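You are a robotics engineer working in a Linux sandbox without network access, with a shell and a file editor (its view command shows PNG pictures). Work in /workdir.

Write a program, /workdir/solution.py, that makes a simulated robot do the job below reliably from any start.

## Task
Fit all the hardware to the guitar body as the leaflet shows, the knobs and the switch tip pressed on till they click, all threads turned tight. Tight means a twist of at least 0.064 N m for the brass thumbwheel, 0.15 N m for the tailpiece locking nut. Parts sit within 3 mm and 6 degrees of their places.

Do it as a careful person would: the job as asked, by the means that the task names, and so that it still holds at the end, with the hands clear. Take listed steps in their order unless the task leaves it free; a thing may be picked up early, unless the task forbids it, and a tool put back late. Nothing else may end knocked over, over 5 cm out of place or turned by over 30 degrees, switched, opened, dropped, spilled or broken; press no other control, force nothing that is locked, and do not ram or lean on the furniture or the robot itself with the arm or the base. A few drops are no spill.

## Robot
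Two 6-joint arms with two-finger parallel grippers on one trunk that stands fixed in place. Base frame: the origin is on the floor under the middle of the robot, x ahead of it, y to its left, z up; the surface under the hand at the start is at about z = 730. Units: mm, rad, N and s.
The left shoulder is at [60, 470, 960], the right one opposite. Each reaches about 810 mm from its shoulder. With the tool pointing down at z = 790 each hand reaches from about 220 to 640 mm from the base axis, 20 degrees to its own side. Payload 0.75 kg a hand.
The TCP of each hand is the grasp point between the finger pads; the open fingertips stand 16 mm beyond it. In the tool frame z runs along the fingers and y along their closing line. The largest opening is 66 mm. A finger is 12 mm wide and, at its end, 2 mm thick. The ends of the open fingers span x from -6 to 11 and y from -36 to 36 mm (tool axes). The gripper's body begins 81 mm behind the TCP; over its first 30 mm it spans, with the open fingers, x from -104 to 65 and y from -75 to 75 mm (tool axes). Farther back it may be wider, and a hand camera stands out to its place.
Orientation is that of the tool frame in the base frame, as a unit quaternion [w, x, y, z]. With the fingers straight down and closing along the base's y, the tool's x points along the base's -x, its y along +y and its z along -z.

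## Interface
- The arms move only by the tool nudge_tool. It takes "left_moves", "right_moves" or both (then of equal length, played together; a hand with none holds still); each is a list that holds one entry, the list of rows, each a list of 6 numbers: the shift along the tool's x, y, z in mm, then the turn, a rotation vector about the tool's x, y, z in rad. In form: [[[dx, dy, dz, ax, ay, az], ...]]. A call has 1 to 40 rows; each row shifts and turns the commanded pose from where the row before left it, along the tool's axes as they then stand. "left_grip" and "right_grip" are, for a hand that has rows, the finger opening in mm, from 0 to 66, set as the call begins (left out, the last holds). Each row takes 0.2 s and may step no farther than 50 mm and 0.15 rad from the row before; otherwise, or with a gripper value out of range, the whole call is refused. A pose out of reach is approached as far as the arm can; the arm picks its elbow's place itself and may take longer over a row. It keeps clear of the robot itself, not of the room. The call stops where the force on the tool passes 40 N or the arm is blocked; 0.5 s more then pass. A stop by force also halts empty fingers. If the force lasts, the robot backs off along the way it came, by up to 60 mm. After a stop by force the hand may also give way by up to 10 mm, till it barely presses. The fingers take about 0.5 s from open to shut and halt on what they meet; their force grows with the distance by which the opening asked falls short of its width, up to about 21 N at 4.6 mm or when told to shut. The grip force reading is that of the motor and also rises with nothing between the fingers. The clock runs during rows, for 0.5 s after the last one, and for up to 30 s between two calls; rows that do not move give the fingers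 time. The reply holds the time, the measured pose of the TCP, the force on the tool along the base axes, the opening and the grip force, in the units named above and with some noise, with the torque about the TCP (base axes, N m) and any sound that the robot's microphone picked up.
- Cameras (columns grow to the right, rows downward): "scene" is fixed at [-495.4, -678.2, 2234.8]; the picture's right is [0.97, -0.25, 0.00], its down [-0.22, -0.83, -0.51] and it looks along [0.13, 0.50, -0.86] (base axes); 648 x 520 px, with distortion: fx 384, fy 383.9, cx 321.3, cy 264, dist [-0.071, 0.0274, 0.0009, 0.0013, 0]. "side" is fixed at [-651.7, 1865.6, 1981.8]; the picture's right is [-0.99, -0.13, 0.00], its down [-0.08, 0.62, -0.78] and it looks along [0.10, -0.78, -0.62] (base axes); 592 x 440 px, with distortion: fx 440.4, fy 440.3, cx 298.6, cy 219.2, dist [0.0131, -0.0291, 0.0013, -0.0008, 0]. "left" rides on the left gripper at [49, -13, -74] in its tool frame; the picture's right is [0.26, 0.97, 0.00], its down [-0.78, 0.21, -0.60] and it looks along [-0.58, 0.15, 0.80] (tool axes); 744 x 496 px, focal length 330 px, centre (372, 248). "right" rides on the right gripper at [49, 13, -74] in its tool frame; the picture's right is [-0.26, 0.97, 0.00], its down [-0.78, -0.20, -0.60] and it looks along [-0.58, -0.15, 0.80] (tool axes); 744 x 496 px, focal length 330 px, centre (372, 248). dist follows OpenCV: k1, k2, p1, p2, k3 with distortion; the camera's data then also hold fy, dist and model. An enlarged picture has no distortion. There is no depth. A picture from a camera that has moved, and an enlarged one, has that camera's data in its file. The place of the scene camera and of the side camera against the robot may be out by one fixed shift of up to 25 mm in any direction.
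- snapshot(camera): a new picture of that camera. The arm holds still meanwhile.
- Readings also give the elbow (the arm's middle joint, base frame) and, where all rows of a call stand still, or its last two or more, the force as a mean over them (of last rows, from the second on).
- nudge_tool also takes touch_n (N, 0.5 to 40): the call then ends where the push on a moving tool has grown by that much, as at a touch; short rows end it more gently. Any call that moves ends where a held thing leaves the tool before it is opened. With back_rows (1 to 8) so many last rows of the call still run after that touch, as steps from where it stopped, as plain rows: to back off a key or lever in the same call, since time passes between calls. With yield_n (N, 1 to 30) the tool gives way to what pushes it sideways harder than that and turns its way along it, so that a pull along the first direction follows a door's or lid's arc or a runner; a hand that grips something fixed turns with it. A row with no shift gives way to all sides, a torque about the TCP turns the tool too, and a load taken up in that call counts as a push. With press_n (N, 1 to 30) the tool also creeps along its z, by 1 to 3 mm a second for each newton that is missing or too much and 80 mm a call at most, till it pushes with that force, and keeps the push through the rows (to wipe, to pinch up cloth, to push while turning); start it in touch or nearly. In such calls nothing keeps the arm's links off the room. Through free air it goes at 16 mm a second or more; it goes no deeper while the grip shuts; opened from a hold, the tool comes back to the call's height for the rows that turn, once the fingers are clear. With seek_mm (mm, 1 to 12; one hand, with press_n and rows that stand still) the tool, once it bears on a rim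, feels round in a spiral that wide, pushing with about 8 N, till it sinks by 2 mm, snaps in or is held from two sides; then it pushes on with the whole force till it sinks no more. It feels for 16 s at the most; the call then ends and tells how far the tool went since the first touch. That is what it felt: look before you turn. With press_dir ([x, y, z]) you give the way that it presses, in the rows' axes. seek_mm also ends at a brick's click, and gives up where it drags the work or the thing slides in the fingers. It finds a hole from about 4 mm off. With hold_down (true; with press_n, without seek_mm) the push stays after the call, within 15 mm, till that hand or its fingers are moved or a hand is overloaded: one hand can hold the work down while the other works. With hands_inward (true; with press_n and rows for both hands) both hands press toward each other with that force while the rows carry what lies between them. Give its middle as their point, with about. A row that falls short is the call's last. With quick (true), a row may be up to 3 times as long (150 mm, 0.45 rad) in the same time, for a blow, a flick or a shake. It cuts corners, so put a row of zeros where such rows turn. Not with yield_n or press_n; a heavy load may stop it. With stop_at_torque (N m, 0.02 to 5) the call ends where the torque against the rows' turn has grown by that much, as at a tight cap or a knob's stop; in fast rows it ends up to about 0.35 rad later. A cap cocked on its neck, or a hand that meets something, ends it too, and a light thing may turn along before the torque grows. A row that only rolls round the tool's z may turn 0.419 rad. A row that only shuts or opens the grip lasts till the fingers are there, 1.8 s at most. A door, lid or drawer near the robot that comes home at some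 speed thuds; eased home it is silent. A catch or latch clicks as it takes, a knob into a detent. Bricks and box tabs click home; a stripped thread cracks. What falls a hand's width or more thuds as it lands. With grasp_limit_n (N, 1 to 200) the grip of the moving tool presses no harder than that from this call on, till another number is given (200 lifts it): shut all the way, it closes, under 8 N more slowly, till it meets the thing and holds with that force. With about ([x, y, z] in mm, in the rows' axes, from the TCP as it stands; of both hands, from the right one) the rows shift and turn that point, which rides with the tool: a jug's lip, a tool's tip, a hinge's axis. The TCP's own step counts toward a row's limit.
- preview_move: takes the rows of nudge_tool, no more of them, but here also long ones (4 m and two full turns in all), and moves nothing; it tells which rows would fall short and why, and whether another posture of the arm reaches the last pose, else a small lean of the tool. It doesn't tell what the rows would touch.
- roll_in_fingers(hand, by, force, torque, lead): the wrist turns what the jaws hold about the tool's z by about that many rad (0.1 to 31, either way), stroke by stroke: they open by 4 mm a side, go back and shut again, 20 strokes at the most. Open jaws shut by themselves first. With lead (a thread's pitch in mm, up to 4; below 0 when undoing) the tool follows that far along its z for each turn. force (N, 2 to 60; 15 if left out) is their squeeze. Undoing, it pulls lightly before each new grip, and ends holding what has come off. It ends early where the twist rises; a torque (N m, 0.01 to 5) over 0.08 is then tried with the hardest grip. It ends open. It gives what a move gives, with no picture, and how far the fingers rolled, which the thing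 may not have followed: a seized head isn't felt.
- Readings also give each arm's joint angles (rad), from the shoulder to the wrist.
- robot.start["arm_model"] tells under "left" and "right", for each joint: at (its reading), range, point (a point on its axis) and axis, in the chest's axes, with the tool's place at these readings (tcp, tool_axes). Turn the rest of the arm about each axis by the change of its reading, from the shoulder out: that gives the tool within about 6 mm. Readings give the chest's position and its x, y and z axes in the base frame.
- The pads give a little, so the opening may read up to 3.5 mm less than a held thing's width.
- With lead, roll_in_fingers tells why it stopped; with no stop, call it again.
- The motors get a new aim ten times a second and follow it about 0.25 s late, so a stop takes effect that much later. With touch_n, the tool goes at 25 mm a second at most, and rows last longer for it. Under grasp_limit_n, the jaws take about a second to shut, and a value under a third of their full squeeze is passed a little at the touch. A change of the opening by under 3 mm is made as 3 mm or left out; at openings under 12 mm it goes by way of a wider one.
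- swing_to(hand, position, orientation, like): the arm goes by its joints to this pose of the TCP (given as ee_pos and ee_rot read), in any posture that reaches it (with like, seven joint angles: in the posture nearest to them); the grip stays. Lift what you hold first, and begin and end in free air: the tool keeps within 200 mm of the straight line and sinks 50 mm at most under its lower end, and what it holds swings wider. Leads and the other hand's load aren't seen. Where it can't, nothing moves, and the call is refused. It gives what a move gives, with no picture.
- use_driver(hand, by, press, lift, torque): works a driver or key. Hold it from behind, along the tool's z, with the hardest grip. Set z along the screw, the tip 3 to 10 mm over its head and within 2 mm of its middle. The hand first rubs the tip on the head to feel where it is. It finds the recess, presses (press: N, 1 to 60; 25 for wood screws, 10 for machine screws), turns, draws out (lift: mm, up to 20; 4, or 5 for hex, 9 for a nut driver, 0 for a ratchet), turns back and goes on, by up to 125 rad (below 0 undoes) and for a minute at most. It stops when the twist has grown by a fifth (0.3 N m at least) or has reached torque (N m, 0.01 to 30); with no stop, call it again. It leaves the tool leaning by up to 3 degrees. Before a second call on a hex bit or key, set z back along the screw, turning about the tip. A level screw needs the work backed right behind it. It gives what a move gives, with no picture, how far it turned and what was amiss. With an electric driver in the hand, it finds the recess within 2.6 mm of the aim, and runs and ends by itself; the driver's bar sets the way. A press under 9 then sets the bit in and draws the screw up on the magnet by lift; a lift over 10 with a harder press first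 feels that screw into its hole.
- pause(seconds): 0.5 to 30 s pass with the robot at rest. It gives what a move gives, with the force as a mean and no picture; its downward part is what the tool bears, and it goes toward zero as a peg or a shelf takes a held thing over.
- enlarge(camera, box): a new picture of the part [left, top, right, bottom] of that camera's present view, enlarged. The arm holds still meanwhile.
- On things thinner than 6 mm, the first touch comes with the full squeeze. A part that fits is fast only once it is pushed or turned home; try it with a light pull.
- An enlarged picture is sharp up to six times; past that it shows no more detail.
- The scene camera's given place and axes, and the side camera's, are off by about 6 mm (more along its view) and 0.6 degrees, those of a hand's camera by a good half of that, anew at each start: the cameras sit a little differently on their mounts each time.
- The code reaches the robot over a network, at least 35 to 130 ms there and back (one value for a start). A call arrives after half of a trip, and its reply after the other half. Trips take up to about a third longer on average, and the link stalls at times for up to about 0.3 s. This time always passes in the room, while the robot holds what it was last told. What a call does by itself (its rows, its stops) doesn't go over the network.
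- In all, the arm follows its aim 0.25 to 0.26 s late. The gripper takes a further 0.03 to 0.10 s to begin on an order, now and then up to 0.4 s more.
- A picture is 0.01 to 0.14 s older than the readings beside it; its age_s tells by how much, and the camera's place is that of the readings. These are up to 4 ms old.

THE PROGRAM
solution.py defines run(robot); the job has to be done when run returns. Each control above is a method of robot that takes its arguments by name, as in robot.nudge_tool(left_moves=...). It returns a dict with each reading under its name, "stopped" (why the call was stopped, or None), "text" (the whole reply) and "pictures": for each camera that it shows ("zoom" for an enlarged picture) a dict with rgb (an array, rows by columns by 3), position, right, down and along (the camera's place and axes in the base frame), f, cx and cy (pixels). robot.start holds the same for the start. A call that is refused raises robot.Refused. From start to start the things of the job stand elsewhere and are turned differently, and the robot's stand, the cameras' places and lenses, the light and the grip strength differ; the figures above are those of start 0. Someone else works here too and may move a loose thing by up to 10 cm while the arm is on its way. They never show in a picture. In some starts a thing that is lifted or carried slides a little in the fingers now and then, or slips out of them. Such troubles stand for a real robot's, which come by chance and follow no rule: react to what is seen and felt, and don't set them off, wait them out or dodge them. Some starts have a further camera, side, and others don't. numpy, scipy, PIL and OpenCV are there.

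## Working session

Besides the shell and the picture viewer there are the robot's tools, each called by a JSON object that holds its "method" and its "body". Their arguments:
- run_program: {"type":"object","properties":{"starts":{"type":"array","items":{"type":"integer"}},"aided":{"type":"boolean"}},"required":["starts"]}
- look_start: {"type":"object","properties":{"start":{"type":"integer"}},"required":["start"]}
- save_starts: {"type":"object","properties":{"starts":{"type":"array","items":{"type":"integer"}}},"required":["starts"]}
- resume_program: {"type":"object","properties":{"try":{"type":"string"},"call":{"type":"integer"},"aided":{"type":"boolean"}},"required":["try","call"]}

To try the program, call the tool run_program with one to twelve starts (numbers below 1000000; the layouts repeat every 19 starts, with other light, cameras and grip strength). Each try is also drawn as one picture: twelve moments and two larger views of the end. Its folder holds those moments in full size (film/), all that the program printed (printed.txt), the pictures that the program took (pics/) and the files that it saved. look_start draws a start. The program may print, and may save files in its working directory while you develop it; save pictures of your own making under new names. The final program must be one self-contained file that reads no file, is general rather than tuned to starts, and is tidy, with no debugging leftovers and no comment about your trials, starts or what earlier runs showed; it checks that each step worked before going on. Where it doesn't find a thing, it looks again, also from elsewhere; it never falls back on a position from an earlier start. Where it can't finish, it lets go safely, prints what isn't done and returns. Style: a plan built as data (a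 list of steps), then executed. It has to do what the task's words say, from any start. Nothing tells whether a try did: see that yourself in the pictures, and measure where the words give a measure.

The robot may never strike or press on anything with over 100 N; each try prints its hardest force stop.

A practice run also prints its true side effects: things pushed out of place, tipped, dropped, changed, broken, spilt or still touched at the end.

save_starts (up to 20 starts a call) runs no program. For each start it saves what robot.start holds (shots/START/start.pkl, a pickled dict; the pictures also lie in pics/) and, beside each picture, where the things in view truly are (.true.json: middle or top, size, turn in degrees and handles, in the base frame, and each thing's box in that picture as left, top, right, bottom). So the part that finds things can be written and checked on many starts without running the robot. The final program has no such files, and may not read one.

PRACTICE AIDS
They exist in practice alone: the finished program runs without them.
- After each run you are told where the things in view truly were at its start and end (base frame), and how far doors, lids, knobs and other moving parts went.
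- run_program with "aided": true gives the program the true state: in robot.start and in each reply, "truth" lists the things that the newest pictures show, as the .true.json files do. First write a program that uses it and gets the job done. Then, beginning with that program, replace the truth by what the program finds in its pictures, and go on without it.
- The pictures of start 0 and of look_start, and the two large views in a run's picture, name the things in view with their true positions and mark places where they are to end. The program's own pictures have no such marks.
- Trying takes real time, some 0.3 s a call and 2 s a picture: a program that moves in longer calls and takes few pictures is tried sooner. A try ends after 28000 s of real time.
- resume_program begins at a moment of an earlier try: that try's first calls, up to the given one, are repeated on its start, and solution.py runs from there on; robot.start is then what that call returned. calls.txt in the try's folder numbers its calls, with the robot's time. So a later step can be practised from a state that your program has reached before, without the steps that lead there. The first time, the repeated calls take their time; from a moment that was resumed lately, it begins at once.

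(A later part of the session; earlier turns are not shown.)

```bash
cd /workdir; cat src/a_geometry.py src/b_edges.py src/c_shapes.py
```

```text
from contextlib import suppress
from dataclasses import dataclass
from itertools import product

import cv2
import numpy as np
from scipy.interpolate import CubicSpline
from scipy.spatial.transform import Rotation


class Trouble(Exception):
    """A step didn't work out."""


class Lost(Trouble):
    """A part isn't where it was thought to be."""


# ----------------------------------------------------------------------------
# Geometry. A pose is a 4 x 4 matrix; lengths are in mm, angles in rad.
# ----------------------------------------------------------------------------
EX, EY, EZ = np.eye(3)
DEG = np.pi / 180


def unit(v):
    v = np.asarray(v, float)
    return v / np.maximum(np.linalg.norm(v, axis=-1, keepdims=True), 1e-12)


def norm(v):
    return float(np.linalg.norm(v))


def cross(a, b):
    a, b = np.asarray(a), np.asarray(b)
    return np.stack([a[..., 1] * b[..., 2] - a[..., 2] * b[..., 1],
                     a[..., 2] * b[..., 0] - a[..., 0] * b[..., 2],
                     a[..., 0] * b[..., 1] - a[..., 1] * b[..., 0]], axis=-1)


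def rot(vector):
    return cv2.Rodrigues(np.array(vector, float))[0]


def rotvec(R):
    skew = 0.5 * np.array([R[2, 1] - R[1, 2], R[0, 2] - R[2, 0], R[1, 0] - R[0, 1]])
    sine, cosine = norm(skew), 0.5 * (np.trace(R) - 1)
    if cosine < -0.9:
        return Rotation.from_matrix(R).as_rotvec()
    return skew * (np.arctan2(sine, cosine) / sine if sine > 1e-9 else 1.0)


def pose(p=(0, 0, 0), R=None):
    T = np.eye(4)
    T[:3, 3] = p
    if R is not None:
        T[:3, :3] = R
    return T


def inverse(T):
    return pose(-T[:3, :3].T @ T[:3, 3], T[:3, :3].T)


def apply(T, points):
    return np.asarray(points, float) @ T[:3, :3].T + T[:3, 3]


def carried(poses, points):
    """Points, given in a frame, for many poses of that frame."""
    return points @ np.swapaxes(poses[..., :3, :3], -1, -2) + poses[..., None, :3, 3]


def poses_of(positions, axes):
    shape = np.broadcast_shapes(np.shape(positions)[:-1], axes.shape[:-2])
    T = np.tile(np.eye(4), (*shape, 1, 1))
    T[..., :3, :3], T[..., :3, 3] = axes, positions
    return T


def shifted(T, by):
    return pose(T[:3, 3] + by, T[:3, :3])


def turned(T, vector, about):
    R = rot(vector)
    return pose(about + R @ (T[:3, 3] - about), R @ T[:3, :3])


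def gap(A, B):
    """The shift and the turn that lead from pose A to pose B."""
    return np.r_[B[:3, 3] - A[:3, 3], rotvec(B[:3, :3] @ A[:3, :3].T)]


def blend(A, B, share):
    step = gap(A, B) * share
    return pose(A[:3, 3] + step[:3], rot(step[3:]) @ A[:3, :3])


def turn_onto(a, b):
    """The least turn that lays direction a onto direction b."""
    axis = cross(a, b)
    if norm(axis) < 1e-9 and a @ b < 0:
        return np.pi * unit(cross(a, EX if abs(a[0]) < 0.9 else EY))
    return unit(axis) * np.arctan2(norm(axis), a @ b)


def angle(a, b):
    return float(np.arccos(np.clip(unit(a) @ unit(b), -1, 1)))


def short_of(value, wanted):
    return np.maximum(wanted - value, 0)


def heading(a):
    return np.stack([np.cos(a), np.sin(a), np.zeros_like(a)], axis=-1)


# ----------------------------------------------------------------------------
# Pictures, and fitting the edges of a known shape to them.
# ----------------------------------------------------------------------------
ANY = np.zeros(3)
LIGHT = np.array([0.58, 0.58, 0.58])
BLUE = np.array([-0.45, -0.25, 0.95])
TEAL = np.array([-1.0, 0.3, 0.5])
WOOD = np.array([0.7, 0.6, -0.4])


class View:
    """One picture, with the pose T of its camera and a mask of what is hidden."""

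    def __init__(self, picture, T, scale=1.0):
        self.rgb = cv2.resize(np.ascontiguousarray(picture["rgb"]), None, fx=scale, fy=scale, interpolation=cv2.INTER_AREA)
        self.image = cv2.GaussianBlur(self.rgb.astype(np.float32), (0, 0), 0.7)
        self.f = picture["f"] * scale
        self.centre = np.array([picture["cx"], picture["cy"]]) * scale - 0.5
        self.T = T
        self.hidden = np.zeros(self.rgb.shape[:2], np.uint8)

    def project(self, points):
        c = (np.asarray(points, float) - self.T[:3, 3]) @ self.T[:3, :3]
        return self.f * c[..., :2] / np.maximum(c[..., 2:], 1.0) + self.centre

    def depth(self, points):
        return (np.asarray(points, float) - self.T[:3, 3]) @ self.T[:3, 2]

    def ray(self, uv):
        d = (np.asarray(uv, float) - self.centre) / self.f
        return np.concatenate([d, np.ones_like(d[..., :1])], axis=-1) @ self.T[:3, :3].T

    def on_level(self, uv, z):
        ray = self.ray(uv)
        return self.T[:3, 3] + ray * (z - self.T[2, 3]) / np.minimum(ray[..., 2:], -1e-3)

    def sample(self, uv, image=None):
        uv = np.asarray(uv, np.float32)
        return cv2.remap(self.image if image is None else image, uv[..., 0], uv[..., 1],
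                         cv2.INTER_LINEAR, borderMode=cv2.BORDER_REPLICATE)

    def sees(self, uv, mask=None, border=3):
        mask = self.hidden if mask is None else mask
        rows, cols = mask.shape
        u, v = np.round(np.clip(uv, -1e4, 1e4)).astype(int).T
        inside = (u >= border) & (v >= border) & (u < cols - border) & (v < rows - border)
        return inside & (mask[np.clip(v, 0, rows - 1), np.clip(u, 0, cols - 1)] == 0)

    def mask(self, solids, grow=0, base=None):
        """Marks the pixels that convex solids, given by their corners, cover."""
        mask = np.zeros_like(self.hidden) if base is None else base.copy()
        for corners in solids:
            ahead = corners[self.depth(corners) > 5]
            if len(ahead) >= 3:
                hull = cv2.convexHull(np.clip(self.project(ahead), -2e4, 2e4).round().astype(np.int32))
                cv2.fillConvexPoly(mask, hull, 1)
                if grow:
                    cv2.polylines(mask, [hull], True, 1, 2 * int(grow))
        return mask


def edges(points, tangents, sides, colour=ANY, weight=1.0):
    """Edge samples, one a row. `sides` point to where the picture has more of `colour`."""
    points = np.asarray(points, float).reshape(-1, 3)
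    columns = [np.broadcast_to(c, points.shape) for c in (points, tangents, sides, colour)]
    return np.hstack(columns + [np.full((len(points), 1), weight)])


def line(a, b, side, colour=ANY, step=2.0, weight=1.0, count=None):
    a, b = np.array(a, float), np.array(b, float)
    n = count or max(2, int(norm(b - a) / step))
    return edges(a + np.outer((np.arange(n) + 0.5) / n, b - a), unit(b - a), side, colour, weight)


def circle(centre, radius, colour=ANY, count=24, weight=1.0):
    out = heading((np.arange(count) + 0.5) * 2 * np.pi / count)
    return edges(np.array(centre) + radius * out, cross(EZ, out), -out, colour, weight)


def moved(E, T):
    R = T[:3, :3].T
    return np.hstack([E[:, :3] @ R + T[:3, 3], E[:, 3:6] @ R, E[:, 6:9] @ R, E[:, 9:]])


def in_picture(view, E):
    """Where edge samples lie in a view, and their normals there."""
    uv = view.project(E[:, :3])
    along = unit(view.project(E[:, :3] + 0.1 * E[:, 3:6]) - uv)
    normal = np.c_[along[:, 1], -along[:, 0]]
    side = view.project(E[:, :3] + 0.1 * E[:, 6:9]) - uv
    return uv, normal * np.where((side * normal).sum(1) < 0, -1.0, 1.0)[:, None]


def strength(slope, colour):
    """How much a change of colour looks like the expected edge."""
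    size = np.linalg.norm(slope, axis=-1)
    signed = (slope * colour).sum(-1)
    return np.where(colour.any(-1), np.clip(1.5 * signed, 0, size), size)


def find_edges(view, E, reach, mask=None):
    """Searches across each sample. Gives which were seen, the edges' pixels, normals and contrasts,
    and whether each edge runs the way it should."""
    uv, normal = in_picture(view, E)
    index = np.flatnonzero(view.sees(uv, mask) & (view.depth(E[:, :3]) > 20))
    uv, normal = uv[index], normal[index]
    if not len(index):
        return index, uv, normal, np.zeros(0), np.zeros(0, bool)
    half = int(np.ceil(reach)) + 2
    steps = np.arange(-half, half + 1.0)
    across = uv[:, None] + steps[None, :, None] * normal[:, None]
    along = np.c_[-normal[:, 1], normal[:, 0]][:, None]
    profile = sum(view.sample(across + k * along) for k in (-1.5, 0, 1.5)) / 3
    score = strength(profile[:, 2:] - profile[:, :-2], E[index, None, 9:12])
    peak = (score[:, 1:-1] >= score[:, 2:]) & (score[:, 1:-1] > score[:, :-2])
    clear = view.sees(across[:, 2:-2].reshape(-1, 2), mask).reshape(len(index), -1)
    merit = np.sqrt(score[:, 1:-1]) * peak * clear * np.exp(-0.5 * (steps[2:-2] / reach) ** 2)
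    best = merit.argmax(1) + 1
    rows = np.arange(len(index))
    a, b, c = score[rows, best - 1], score[rows, best], score[rows, best + 1]
    offset = steps[best + 1] + np.clip(0.5 * (a - c) / np.minimum(a - 2 * b + c, -1e-6), -0.5, 0.5)
    at = (uv + offset[:, None] * normal)[:, None]
    askew = np.linalg.norm(view.sample(at + 1.5 * along) - view.sample(at - 1.5 * along), axis=-1)[:, 0] / 1.5
    return index, at[:, 0], normal, b * (merit[rows, best - 1] > 0), askew < 0.42 * b


@dataclass
class Fit:
    T: np.ndarray
    support: float      # share of the samples in view that lie on an edge
    worst: float        # the same for the samples that run in the worst direction
    count: int          # samples that lie on an edge
    seen: float         # share of all samples that are in view
    cov: np.ndarray     # of the shift of `about` and the turn


def fit_edges(views, shape, T, spread, reaches, masks=None, about=None, mean=None, noise=1.2):
    """Moves pose T till a shape's edge samples, fixed or by eye and pixel size, lie on the views' edges.

    `spread` is the prior about pose `mean`: six deviations, or an information matrix.
    `reaches` are the search distances in pixels of the rounds, coarse to fine."""
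    masks = masks or [None] * len(views)
    mean = T if mean is None else mean
    local = np.zeros(3) if about is None else apply(inverse(T), about)
    prior = np.diag(np.array(spread, float) ** -2) if np.ndim(spread) == 1 else spread
    for reach in reaches:
        found, full = [], 1
        for view, mask in zip(views, masks):
            eye = apply(inverse(T), view.T[:3, 3])
            E = shape(eye, norm(eye) / view.f) if callable(shape) else shape
            index, target, normal, contrast, aligned = find_edges(view, moved(E, T), reach, mask)
            trust = E[index, 12] * np.clip((contrast - 3) / 12, 0, 1)
            found.append((view, E[index, :3], target, normal, trust, aligned))
            full += len(E)
        for cutoff in (1.6 * reach, reach, max(0.7 * reach, 1.5)):
            centre = apply(T, local)
            information, hits = prior.copy(), []
            pull = prior @ np.r_[apply(mean, local) - centre, rotvec(mean[:3, :3] @ T[:3, :3].T)]
            for view, points, target, normal, trust, aligned in found:
                P = apply(T, points)
                uv = view.project(P)
                error = ((target - uv) * normal).sum(1)
                in_camera = np.c_[normal * view.f, -((uv - view.centre) * normal).sum(1)]
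                push = in_camera @ view.T[:3, :3].T / np.maximum(view.depth(P), 1)[:, None]
                J = np.c_[push, cross(P - centre, push)]
                w = trust * np.clip(1 - (error / cutoff) ** 2, 0, 1) ** 2 / max(noise, 0.6 * reach) ** 2
                information += J.T @ (J * w[:, None])
                pull += J.T @ (w * error)
                hits.append(np.c_[unit(push[:, :2]), np.clip(2 - abs(error) / 0.9, 0, 1) * (trust > 0.2) * aligned])
            step = np.linalg.solve(information, pull)
            T = shifted(turned(T, step[3:], centre), step[:3])
    hits = np.vstack(hits)
    facing = (hits[:, :2] @ heading(np.arange(12) * np.pi / 12)[:, :2].T) ** 4
    return Fit(T, hits[:, 2].sum() / max(len(hits), 1), (hits[:, 2] @ facing / (facing.sum(0) + 0.1)).min(),
               int(hits[:, 2].sum()), len(hits) / full, np.linalg.inv(information))


def best_shift(view, E, reach, mask=None):
    """The shift in pixels that lays the samples best on edges, and how well they lie then."""
    uv, normal = in_picture(view, E)
    keep = view.sees(uv, mask)
    if keep.sum() < 6:
        return np.zeros(2), 0.0
    thin = max(1, int(keep.sum()) // 120)
    uv, normal, E = uv[keep][::thin], normal[keep][::thin], E[keep][::thin]
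    stride = max(1.0, reach / 12)
    ticks = np.arange(-reach, reach + 0.1, stride)
    shifts = np.array(list(product(ticks, ticks)))
    at = uv[None] + shifts[:, None]
    slope = view.sample(at + stride * normal) - view.sample(at - stride * normal)
    score = np.minimum(strength(slope, E[None, :, 9:12]), 30) @ E[:, 12] / (30 * E[:, 12].sum())
    best = int((score * (1 - 0.15 * (shifts ** 2).sum(1) / reach ** 2)).argmax())
    return shifts[best], float(score[best])


# ----------------------------------------------------------------------------
# What the things look like. The work frame has its origin on the job board under the
# guitar's middle, y from the neck to the tail and z up. A part's frame has its origin in
# the middle of its underside and x along its length.
# ----------------------------------------------------------------------------
TABLE, TOP, FLOOR = -9.0, 42.0, 26.0    # heights: bench, guitar top, cavity floor
BOARD = (-170, 160, -370, 370)
CAVITIES = [(0, 0), (0, -90)]
POSTS = [(-37, 48), (37, 48)]
STUDS = [(-41, 102), (41, 102)]
VOLUME_POTS = [(-92, 32), (-126, 72)]
TONE_POTS = [(-88, 96), (-108, 142)]
SWITCH = (88, -134)
PEGS = [(33, 236), (33, 288), (33, 340)]
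BARS = [(104, 265, 68, 8), (104, 315, 68, 8)] + [(101 + x, y, 8, 46) for x in (-40, 40) for y in (-258, -334)]
BINDING = np.array([
    (-29.0, -185.9), (-33.1, -177.7), (-33.5, -167.0), (-34.2, -154.9), (-36.9, -144.9),
    (-41.9, -137.5), (-49.7, -134.4), (-57.7, -135.7), (-65.1, -140.0), (-71.2, -147.6),
    (-75.9, -156.4), (-81.0, -163.0), (-88.8, -165.5), (-96.9, -164.1), (-104.7, -159.8),
    (-111.2, -151.9), (-115.3, -140.6), (-117.4, -126.9), (-117.5, -110.5), (-114.7, -92.4),
    (-109.1, -74.5), (-104.1, -58.9), (-102.0, -45.6), (-103.2, -32.5), (-107.3, -19.1),
    (-115.4, -3.1), (-129.4, 18.2), (-139.7, 35.5), (-146.4, 52.6), (-150.1, 70.1),
    (-151.4, 87.1), (-150.6, 104.4), (-147.3, 122.0), (-142.0, 137.7), (-134.5, 151.5),
    (-124.6, 163.3), (-112.3, 173.2), (-98.2, 181.1), (-83.4, 187.0), (-66.0, 191.9),
    (-41.4, 196.1), (-16.3, 197.8), (12.4, 197.8), (37.6, 196.0), (62.6, 191.5), (80.4, 186.1),
    (94.8, 180.0), (108.5, 172.2), (120.7, 162.7), (130.8, 151.8), (138.9, 139.0), (145.0, 124.1),
    (149.0, 107.0), (150.8, 89.7), (150.7, 72.8), (148.5, 55.0), (143.5, 37.0), (135.0, 18.9),
    (121.0, -2.3), (111.2, -18.2), (105.9, -30.9), (103.2, -43.7), (102.8, -60.2), (109.2, -84.8),
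    (119.9, -110.0), (124.9, -131.6), (124.6, -150.0), (121.6, -165.3), (116.8, -178.7),
    (110.5, -189.2), (102.8, -195.8), (93.6, -198.6), (84.4, -197.6), (77.2, -193.6),
    (72.7, -186.6), (69.8, -177.6), (66.3, -168.4), (59.9, -161.9), (52.4, -160.2),
    (44.6, -161.4), (38.8, -166.4), (35.9, -173.4), (33.5, -182.3), (27.9, -189.4)])


def rounded_box(length, width, corner, step=2.5):
    """Points round a rectangle with rounded corners, in order, and their outward normals."""
    points, normals = [], []
    inner = np.array([length / 2 - corner, width / 2 - corner, 0])
    count = int(np.clip(np.ceil(corner * 2.5 / step), 2, 12))
    for quarter in range(4):
        out = heading((quarter + (np.arange(count) + 0.5) / count) * np.pi / 2)
        side = heading(np.array((quarter + 1) * np.pi / 2)).round()
        start, end = np.sign(out[0]) * inner, np.sign(side + cross(EZ, side)) * inner
        n = int(norm(end - start) / step)
        points += [start + corner * out, start + corner * side + np.outer((np.arange(n) + 0.5) / max(n, 1), end - start)]
        normals += [out, np.tile(side, (n, 1))]
    return np.vstack(points), np.vstack(normals)


def rim(length, width, corner, at, colour=ANY, step=2.5):
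    points, normals = rounded_box(length, width, corner, step)
    return edges(points + at, cross(EZ, normals), -normals, colour)


def spot(radius, at, colour=-LIGHT, count=12):
    return circle(at, radius, colour, count)


class Kind:
    """A kind of part: a prism with rounded corners, and the marks on its two faces."""

    def __init__(self, name, size, corner=None, chamfer=0.0, crown=0.0, marks=(), bore=0.0, low=0.0):
        self.name = name
        self.length, self.width, self.height = size
        self.round = corner is None
        self.chamfer, self.crown, self.bore = chamfer, crown, bore
        self.low = low      # how far up its side the fingers end
        corner = self.width / 2 if self.round else corner
        step = min(2.5, self.width / 12)
        self.points, self.normals = rounded_box(self.length, self.width, corner, step)
        self.ring = rim(self.length, self.width, corner, (0, 0, 0), step=step)
        self.marks = np.vstack([np.zeros((0, 13)), *marks])
        self.middle = EZ * self.height / 2
        self.corners = np.vstack([self.points, self.points + EZ * (self.height + crown)])
        self.skin = np.vstack([self.corners, self.points * 0.4, self.points + self.middle])

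    def edges(self, eye, pixel):
        """The edges that are seen from a point given in the part's frame, with pixels of this size."""
        sight = unit(eye - self.middle - self.points)
        facing = (sight * self.normals).sum(1)
        above, below = eye[2] > self.height + 3, eye[2] < -3
        foot, shoulder, top = self.ring.copy(), self.ring.copy(), self.ring.copy()
        shoulder[:, 2] = self.height - 1.2 * self.chamfer
        top[:, :3] += self.height * EZ - self.chamfer * self.normals
        slope_seen, wall_seen = facing + 0.85 * sight[:, 2] > 0.15, facing * self.height > 2 * pixel
        found = [foot[wall_seen | below]]
        if self.chamfer > 2.5 * pixel:
            found += [top[slope_seen | above], shoulder[wall_seen | slope_seen]]
        else:
            inward = np.where(slope_seen, 0.5 * wall_seen, 1.0)[:, None]
            found.append((shoulder + inward * (top - shoulder))[wall_seen | slope_seen | above])
        for k in np.flatnonzero((facing > 0) != np.roll(facing > 0, 1)):
            k = k if abs(facing[k]) < abs(facing[k - 1]) else k - 1
            if abs(sight[k, 2]) < 0.95:
                found.append(line(foot[k, :3], shoulder[k, :3], -self.normals[k], step=1.2))
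        return np.vstack(found + [self.marks] * int(above))


PAIR = (-1, 1)
SIX = np.arange(6) - 2.5
WHEEL = Kind("thumbwheel", (19.8, 19.8, 6), chamfer=0.9, bore=2.7, low=0.5, marks=[spot(2.7, (0, 0, 6), count=16)])
NUT = Kind("locking nut", (17.9, 17.9, 12), chamfer=0.9, bore=3.2)
KNOB = Kind("knob", (24.1, 24.1, 14), chamfer=1.0, bore=3.2)
TIP = Kind("switch tip", (11, 11, 15), chamfer=1.0, bore=2.0)
BRIDGE = Kind("bridge", (88.1, 14.15, 9), 7, crown=4, low=1.5,
              marks=[spot(2.8, (37 * s, 0, 9), count=16) for s in PAIR]
              + [rim(7.7, 8.2, 1, (10.25 * k, 0, 12.1), -BLUE, 3.0) for k in SIX])
TAILPIECE = Kind("tailpiece", (101.1, 19.2, 12), 9.55, crown=4, low=3,
                 marks=[spot(3.3, (41 * s, 0, 12), count=20) for s in PAIR])
SHIM = Kind("shim", (68.5, 36.5, 7.5), 0.3, low=3.8)
PICKUP = Kind("pickup", (70.1, 38.1, 19.5), 3.2, crown=0.7, low=10.5,
              marks=[spot(2.27, (10 * k, 9 * s, 20.4), count=8) for k in SIX for s in PAIR])
SURROUND = Kind("surround", (90.1, 46.1, 8), 3.2, low=1.5,
                marks=[rim(71, 39, 2.2, (0, 0, 8), -LIGHT)]
                + [spot(1.45, (40.5 * s, 18 * t, 8), count=6) for s in PAIR for t in PAIR])
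KINDS = [WHEEL, NUT, KNOB, TIP, BRIDGE, TAILPIECE, SHIM, PICKUP, SURROUND]
CAPS = [NUT, KNOB, TIP]     # these have their hole in one end only


def binding(count):
    """Points along the middle of the guitar's white edge, and their outward normals."""
    run = np.r_[0, np.cumsum(np.linalg.norm(np.diff(BINDING, axis=0), axis=1))]
    curve, at = CubicSpline(run, BINDING), np.linspace(2, run[-1] - 2, count)
    return np.c_[curve(at), np.full(count, TOP)], cross(EZ, np.c_[unit(curve(at, 1)), np.zeros(count)])


def guitar_edges():
    points, out = binding(330)
    found = [edges(points + s * 1.08 * out, cross(out, EZ), -s * out, LIGHT) for s in PAIR]
    found += [rim(71.85, 39.85, 2, (*xy, TOP), -WOOD) for xy in CAVITIES]
    found += [circle((*xy, TOP + 1.6), 6.1, BLUE) for xy in POSTS]
    found += [circle((*xy, TOP + 3.1), 7.1, BLUE) for xy in STUDS]
    found.append(circle((*SWITCH, TOP + 1), 16.05, LIGHT, 40))
    for xy, out in product(VOLUME_POTS + TONE_POTS, heading(np.arange(6) * np.pi / 3 + np.pi / 2)):
        middle, along = np.r_[xy, TOP + 2.65] + 5.8 * out, 2.5 * cross(EZ, out)
        found.append(line(middle - along, middle + along, -out, BLUE, count=3))
    return np.vstack(found)


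def board_edges():
    x0, x1, y0, y1 = BOARD
    return rim(x1 - x0, y1 - y0, 8, ((x0 + x1) / 2, (y0 + y1) / 2, 0), TEAL, 5.0)


GUITAR_EDGES, BOARD_EDGES = guitar_edges(), board_edges()

# The fingers, in the tool's frame.
PAD_X, FINGER_END = 3.5, 16.0


def finger_edges(opening):
    found = []
    for s in PAIR:
        near = np.array([PAD_X + 4.88, s * (opening / 2 + 1.8), FINGER_END])
        far = np.array([PAD_X - 4.88, s * (opening / 2 - 0.1), FINGER_END])
        up_near, up_far = np.array([0.196, s * 0.443, -1]), np.array([-0.366, s * 0.101, -1])
        found += [line(far + EX, far + 8.8 * EX, (0, -s, 0.3), LIGHT, count=12),
                  line(far + 2 * up_far, far + 50 * up_far, (0, -s, 0), LIGHT, count=30),
                  line(near + 3 * up_near, near + 30 * up_near, (1, 0, 0.3), LIGHT, count=20)]
    return np.vstack(found)


def finger_solids(opening):
    blade = [(-4.9, 0, 16), (4.9, 0, 16), (-4.9, 1.9, 16), (4.9, 1.9, 16), (15, 5, -35), (15, 24.6, -35),
             (-23.5, 5, -35), (-23.5, 24, -35), (-33.5, 7.5, -62), (17.5, 7.5, -62)]
    root = [(x, y, z) for x, z in ((-32, -62), (-2, -35), (18, -35), (23, -40), (25, -48), (25, -66))
            for y in (4, 28)]
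    return [(np.array(solid) + (PAD_X, opening / 2, 0)) * (1, s, 1) for solid in (blade, root) for s in PAIR]


def finger_points(opening):
    """Points on the fingers' skin, for keeping them off things."""
    return np.array([(PAD_X + x, s * (opening / 2 + y), FINGER_END - up)
                     for up in (0, 3, 7, 12, 19, 28, 40, 55) for s in PAIR
                     for x in (-5 - 0.37 * up, 0, 5 + 0.2 * up) for y in (0.1 * up, 2 + 0.44 * up)])


BODY_POINTS = np.array(list(product(np.linspace(-104, 65, 9), np.linspace(-75, 75, 7), (-81.0,)))
                       + list(product((-104, 65), np.linspace(-75, 75, 7), (-111.0,)))
                       + list(product((60,), (-25, 0, 25), (-70.0,))) + list(product((-70, 70), (-60, 0, 60), (-160.0, -220.0))))
```

```bash
cd /workdir; cat src/e_bench.py src/f_sight.py src/g_travel.py
```

```text
# ----------------------------------------------------------------------------
# What is known of the bench: the parts' poses, and a height map of everything on it.
# ----------------------------------------------------------------------------
MAP_CORNER, MAP_SIZE = np.array([-340, -660]), (760, 1320)
LEAFLET_X = 222


@dataclass(eq=False)
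class Part:
    kind: Kind
    T: np.ndarray               # in the work frame; in the tool's frame while it is held
    colour: str = ""
    fitted: bool = False
    oriented: bool = False      # whether it is known which end has the hole
    merit: float = 0.0          # how well it was recognised
    origin: np.ndarray = None   # its pose where it was last taken up

    @property
    def middle(self):
        return apply(self.T, self.kind.middle)


def paint(heights, points, z):
    corners = np.round((np.asarray(points)[:, :2] - MAP_CORNER)[:, ::-1] * 8).astype(np.int32)
    cv2.fillPoly(heights, [corners], float(z), shift=3)


def height_at(heights, points):
    i, j = np.moveaxis(np.round(points[..., :2] - MAP_CORNER).astype(int), -1, 0)
    return heights[np.clip(i, 0, MAP_SIZE[0] - 1), np.clip(j, 0, MAP_SIZE[1] - 1)]


def widened(heights, by):
    return cv2.dilate(heights, cv2.getStructuringElement(cv2.MORPH_ELLIPSE, (2 * by + 1, 2 * by + 1)))


def bare_heights():
    heights = np.full(MAP_SIZE, TABLE, np.float32)
    x0, x1, y0, y1 = BOARD
    paint(heights, rounded_box(x1 - x0, y1 - y0, 8)[0] + ((x0 + x1) / 2, (y0 + y1) / 2, 0), 0)
    paint(heights, binding(200)[0], TOP)
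    for xy in CAVITIES:
        paint(heights, rounded_box(71, 39, 2)[0] + (*xy, 0), FLOOR)
    for x, y, length, width in BARS:
        paint(heights, rounded_box(length, width, 0.1)[0] + (x, y, 0), 7)
    for xy in PEGS:
        paint(heights, circle((*xy, 0), 5), 7)
    pins = [(POSTS, 6, 1.5), (POSTS, 2.5, 20.5), (STUDS, 7, 3), (STUDS, 3, 22),
            (VOLUME_POTS + TONE_POTS, 6, 2.6), (VOLUME_POTS + TONE_POTS, 3, 12),
            ([SWITCH], 16, 1), ([SWITCH], 7, 5), ([SWITCH], 1.8, 17)]
    for places, radius, height in pins:
        for xy in places:
            paint(heights, circle((*xy, 0), radius), TOP + height)
    heights[LEAFLET_X - MAP_CORNER[0]:] = 300
    return heights


BARE = bare_heights()


class Bench:
    def __init__(self):
        self.parts = []

    def heights(self, without=None, loose=True):
        heights = BARE.copy()
        for part in self.parts:
            if part is not without and (loose or part.fitted):
                own = np.full(MAP_SIZE, TABLE, np.float32)
                corners = apply(part.T, part.kind.corners)
                paint(own, cv2.convexHull(corners[:, :2].astype(np.float32))[:, 0], corners[:, 2].max())
                heights = np.maximum(heights, own)
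        return heights

    def in_sight(self, points, eye, without=None):
        """Which points nothing on the bench hides from the eye."""
        rises = np.array([1.5, 3, 4.5, 6, 8, 10, 12.5, 15, 18, 21, 25, 30, 36, 43, 50])
        way = eye - points
        on_way = points[:, None] + way[:, None] * rises[:, None] / np.maximum(way[:, None, 2:], 1)
        return (height_at(self.heights(without), on_way) < on_way[..., 2]).all(1)


# ----------------------------------------------------------------------------
# Seeing: where a hand is against the guitar, and where a part is.
# ----------------------------------------------------------------------------
def find_guitar(view):
    """Searches a picture from high up for the guitar on its board; gives its pose as seen."""
    least = view.image.min(2)
    red, green, blue = np.moveaxis(view.image / (view.image.mean(2, keepdims=True) + 20), 2, 0)
    cues = np.clip(np.dstack([(least - cv2.morphologyEx(least, cv2.MORPH_OPEN, np.ones((9, 9)))) / 60,
                              ((green + blue) / 2 - red) / 0.2 * (green > 0.8 * blue),
                              (red - blue) / 0.4 - 1]), 0, 1).astype(np.float32)
    cell, half, span, eye = 4.0, np.array([300, 450]), 200, view.T[:3, 3]
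    x, y = np.meshgrid(*[np.arange(-h - span, h + span, cell / 2) for h in half], indexing="ij")
    grid = np.dstack([x, y, np.full_like(x, TOP)])
    uv = view.project(grid)
    seen = view.sees(uv.reshape(-1, 2)).reshape(x.shape) & (view.depth(grid) > 20)
    above = cv2.resize(view.sample(uv, cues) * seen[..., None], None, fx=0.5, fy=0.5, interpolation=cv2.INTER_AREA)
    x0, x1, y0, y1 = BOARD
    body = binding(200)[0][:, :2]
    board = eye[:2] + (np.array([(x0, y0), (x1, y0), (x1, y1), (x0, y1)]) - eye[:2]) * (eye[2] - TOP) / eye[2]
    best = -np.inf, None
    for yaw, scale in product(np.arange(-16, 17, 4) * DEG, (0.9, 0.95, 1.0, 1.05, 1.1)):
        R = about_axis(2, yaw)
        outline, slab = [((p @ R[:2, :2].T * scale + half) / cell)[:, ::-1].round().astype(np.int32)
                         for p in (body, board)]
        white, teal, warm = np.zeros((3, *(2 * half / cell).astype(int)), np.float32)
        cv2.polylines(white, [outline], False, 8)
        cv2.fillPoly(teal, [slab], 0.08)
        cv2.fillPoly(teal, [outline], -0.04)
        cv2.fillPoly(warm, [outline], 0.05)
        ridge = cv2.GaussianBlur(white, (0, 0), 1.8) - cv2.GaussianBlur(white, (0, 0), 5)
        pattern = np.dstack([ridge, teal - 0.04, warm - 0.02])
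        _, score, _, (j, i) = cv2.minMaxLoc(cv2.matchTemplate(above, pattern, cv2.TM_CCORR))
        if score > best[0]:
            middle = np.array([i * cell - span, j * cell - span, TOP])
            best = score, pose(eye + (middle - eye) / scale - TOP * EZ, R)
    return best[1]


def align(arm, view, E, mask, guess=np.eye(4)):
    """Corrects from these edges in a picture where the hand is thought to be. Tells whether they were found.

    Where they aren't as expected, the hand may be farther off, or the guitar may have slid."""
    H, usual = arm.doubt()
    tool, tries = arm.tool, []
    view.T = tool @ arm.mount
    for widen, jolts in [(1, 0), (2.5, 0)] + [(1, 200)] * bool(arm.on_guitar):
        prior = usual + jolts * (H[:, 21:] * JOLT ** 2) @ H[:, 21:].T
        spread = widen * np.sqrt(np.diag(prior))
        reach = 3 * view.f * (spread[:3].max() / max(view.T[2, 3] - TOP, 60) + spread[3:].max())
        rounds = [r for r in (25, 25, 16, 10, 6, 4) if r <= max(reach, 6)] + [3, 2]
        fit = fit_edges([view], E, guess, np.linalg.inv(prior * widen ** 2), rounds, [mask], tool[:3, 3], np.eye(4))
        tries.append((fit, prior, jolts))
        if fit.support > 0.8:
            break
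    fit, prior, jolts = max(tries, key=lambda t: t[0].support - 0.15 * (t[2] > 0))
    found = fit.support > 0.55 and fit.count >= 20
    if found:
        arm.jolt(jolts)
        arm.correct(H, prior, inverse(fit.T) @ tool, fit.cov)
    view.fits.append((fit, E, mask, found))
    return found


def look(arm, bench, search=False):
    """Takes a picture, and learns from the edges of the guitar and of its board where the hand is."""
    view, on_guitar = arm.view(), arm.on_guitar
    view.fits = []
    mask = view.mask([apply(arm.tool @ arm.held.T, arm.held.kind.corners)], 6, view.hidden) if arm.held else view.hidden
    guess = find_guitar(view) if search else np.eye(4)
    eye = apply(inverse(guess), view.T[:3, 3])
    guitar, board = (E[bench.in_sight(E[:, :3], eye)] for E in (GUITAR_EDGES, BOARD_EDGES))
    if search:
        view.located = align(arm, view, np.vstack([guitar, board]), mask, guess)
    else:
        sight = eye - guitar[:, :3]
        guitar = guitar[sight[:, 2] > (sight ** 2).sum(1) / 900]
        shown = [view.sees(view.project(E[:, :3]), mask).sum() for E in (guitar, board)]
        view.located = False
        for E in (guitar, board) if 2 * shown[0] > shown[1] else (board, guitar):
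            arm.on_guitar = E is guitar
            view.located |= align(arm, view, E, mask)
        arm.on_guitar = on_guitar
    view.T = arm.tool @ arm.mount
    return view


def close_up(arm, points):
    """An enlarged picture of the region of these points, given in the tool's frame; 4 pixels to a mm."""
    camera = (points - arm.mount[:3, 3]) @ arm.mount[:3, :3]
    uv = 330 * camera[:, :2] / np.maximum(camera[:, 2:], 10) + (372, 248)
    whole = np.array([744, 496])
    size = whole * np.clip(((np.ptp(uv, axis=0) + 30) / whole).max(), 0.28, 0.9)
    corner = np.clip((uv.min(0) + uv.max(0) - size) / 2, 0, whole - size)
    return arm.view([int(v) for v in np.r_[corner, corner + size]], 4.0 * camera[:, 2].mean())


# ----------------------------------------------------------------------------
# Getting about, and looking round.
# ----------------------------------------------------------------------------
CRUISE = 88.0       # a hand on its way keeps all of itself and its load above this


def hand_points(arm):
    points = [finger_points(66), finger_points(0), BODY_POINTS]
    return np.vstack(points + ([apply(arm.held.T, arm.held.kind.corners)] if arm.held else []))


def drawn_in(arm, T):
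    """Pose T, drawn toward the shoulder if it is out of reach."""
    out = arm.chain.wrist_for(arm.as_read(T))
    return shifted(T, -max(norm(out) - 0.987 * (arm.chain.upper + arm.chain.fore), 0) * unit(out * (1, 1, 0)))


def raised(arm, T):
    return drawn_in(arm, shifted(T, max(CRUISE - apply(T, hand_points(arm))[:, 2].min(), 0) * EZ))


def rise(arm):
    T = raised(arm, arm.tool)
    if T[2, 3] > arm.tool[2, 3] + 8:
        arm.move(T, 20, learn=0.1)


def travel(arm, T, grip=None):
    """Rises, goes across by the joints, and ends at or above pose T."""
    rise(arm)
    with suppress(Trouble):
        arm.swing(arm.aim)      # rows add up their small errors; this wipes them out
    arm.on_guitar = abs(T[1, 3]) < 190
    T = raised(arm, T)
    turn = arm.joints_for(T) - arm.q
    count = int(1.5 * max(abs(turn).max() / 0.14, norm(gap(arm.tool, T)[:3]) / 45)) + 1
    shares = np.arange(1, count + 1) / count
    path = [arm.q + turn * s * s * (3 - 2 * s) for s in shares]
    lifted = arm.joints_for([raised(arm, arm.tool_at(q)) for q in path])
    arm.follow([high if abs(high - q).max() < 0.6 else q for q, high in zip(path, lifted)], grip, learn=0.1)


def effort(arm, q):
    return abs(q - arm.q) @ np.array([1, 1, 1, 0.5, 0.5, 0.3])


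def viewpoints(arm, targets, distance):
    """Poses within reach from which the camera sees a target clear of the fingers, and their cost."""
    ray = arm.mount[:3, :3] @ unit([0, -50, 330])
    azimuth, lean = np.meshgrid(np.arange(16) * np.pi / 8, [-0.6, -0.25, 0, 0.25, 0.5, 0.7])
    axes = pointing(azimuth.ravel(), lean.ravel()) @ rot(turn_onto(ray, EZ))
    poses = poses_of(np.reshape(targets, (-1, 1, 3)) - axes @ (distance * ray + arm.mount[:3, 3]), axes).reshape(-1, 4, 4)
    points, sight = carried(poses, hand_points(arm)[::3]), poses[:, :3, :3] @ ray
    poses[:, :3, 3] += sight * (np.maximum(CRUISE - points[..., 2].min(1), 0) / sight[:, 2])[:, None]
    q = arm.joints_for(poses)
    fine = (arm.chain.room(q) > 0.1) & (points[..., 0].max(1) < LEAFLET_X - 30)
    return poses[fine], sight[fine], 0.15 * effort(arm, q[fine])


def unhidden(places, eyes):
    """Whether the guitar leaves the way from places to eyes free."""
    rays = eyes - places
    return height_at(BARE, places + rays * np.maximum(TOP - 1 - places[..., 2:], 0) / rays[..., 2:]) < np.maximum(
        TOP - 1, places[..., 2] + 1)


def covered(arm, poses, places):
    """For each pose of the tool, which places its camera would see well, with the fingers open."""
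    eyes = (poses @ arm.mount)[:, None, :3, 3]
    uv = arm.open_view.project((places - eyes) @ poses[:, :3, :3] + arm.mount[:3, 3])
    free = arm.open_view.sees(uv.reshape(-1, 2), border=25).reshape(uv.shape[:2])
    return free & (unit(eyes - places)[..., 2] > 0.75) & unhidden(places, eyes)


def tour(arm, bench, places, distance=230):
    """Looks at these places from above, and gives the pictures."""
    places, views = np.c_[places, height_at(BARE, places)], []
    while len(places):
        poses, sight, cost = viewpoints(arm, places[::len(places) // 25 + 1], distance)
        seen = covered(arm, poses, places)
        if not seen.any():
            break
        best = int((seen.mean(1) * (1.2 - cost.clip(0, 1) * 0.4 - (1 + sight[:, 2]))).argmax())
        travel(arm, poses[best], grip=66)
        views.append(look(arm, bench))
        places = places[~seen[best]]
    return views


def peer(arm, bench, middle, radius, way):
    """An enlarged picture of a place, looking as nearly as can be in the given direction."""
    for distance in (170, 220, 280):
        poses, sight, cost = viewpoints(arm, middle, distance)
        if len(poses) > 2:
            break
    if not len(poses):
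        raise Lost(f"the {arm.side} hand can't look at {middle.round()}")
    hidden = ~unhidden(middle - 4 * EZ, (poses @ arm.mount)[:, :3, 3])
    travel(arm, poses[(cost - 6 * sight @ unit(way) + 3 * hidden).argmin()], grip=66)
    look(arm, bench)
    return close_up(arm, apply(inverse(arm.tool), middle + radius * np.vstack([np.eye(3), -np.eye(3)])))


def grid(x0, x1, y0, y1, step):
    return np.array(list(product(np.arange(x0, x1 + 0.1, step), np.arange(y0, y1 + 0.1, step))))


def parked(arm):
    return arm.chain.inverse(pose((300, 400 * np.sign(arm.chain.shoulder[1]), 1000), pointing(0, 0)))


def park(arm):
    travel(arm, arm.tool_at(parked(arm)))


def wake(arm, bench):
    """Finds the guitar with this hand's camera, and learns from it what the readings are off by."""
    side = np.sign(arm.chain.shoulder[1])
    for x, y, lean in ((350, 110, 0.05), (400, 60, 0.35), (420, 220, 0.1), (300, 20, 0.3)):
        arm.swing(arm.chain.inverse(pose((x, side * y, 1070), pointing(-0.3 * side, lean))))
        if look(arm, bench, search=True).located:
            break
    else:
        raise Trouble(f"the {arm.side} hand's camera doesn't find the guitar")
    for distance, roll, pitch in ((300, 0.7, 1.2), (250, -0.6, 1.5), (200, 0.3, 0.8), (200, 1.6, 1.2)):
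        poses, _, cost = viewpoints(arm, (-30, 50 * side, TOP), distance)
        q = arm.joints_for(poses)
        travel(arm, poses[(abs(q[:, 5] - side * roll) + abs(q[:, 4] - pitch) + cost).argmin()])
        look(arm, bench)
    arm.awake = True
```

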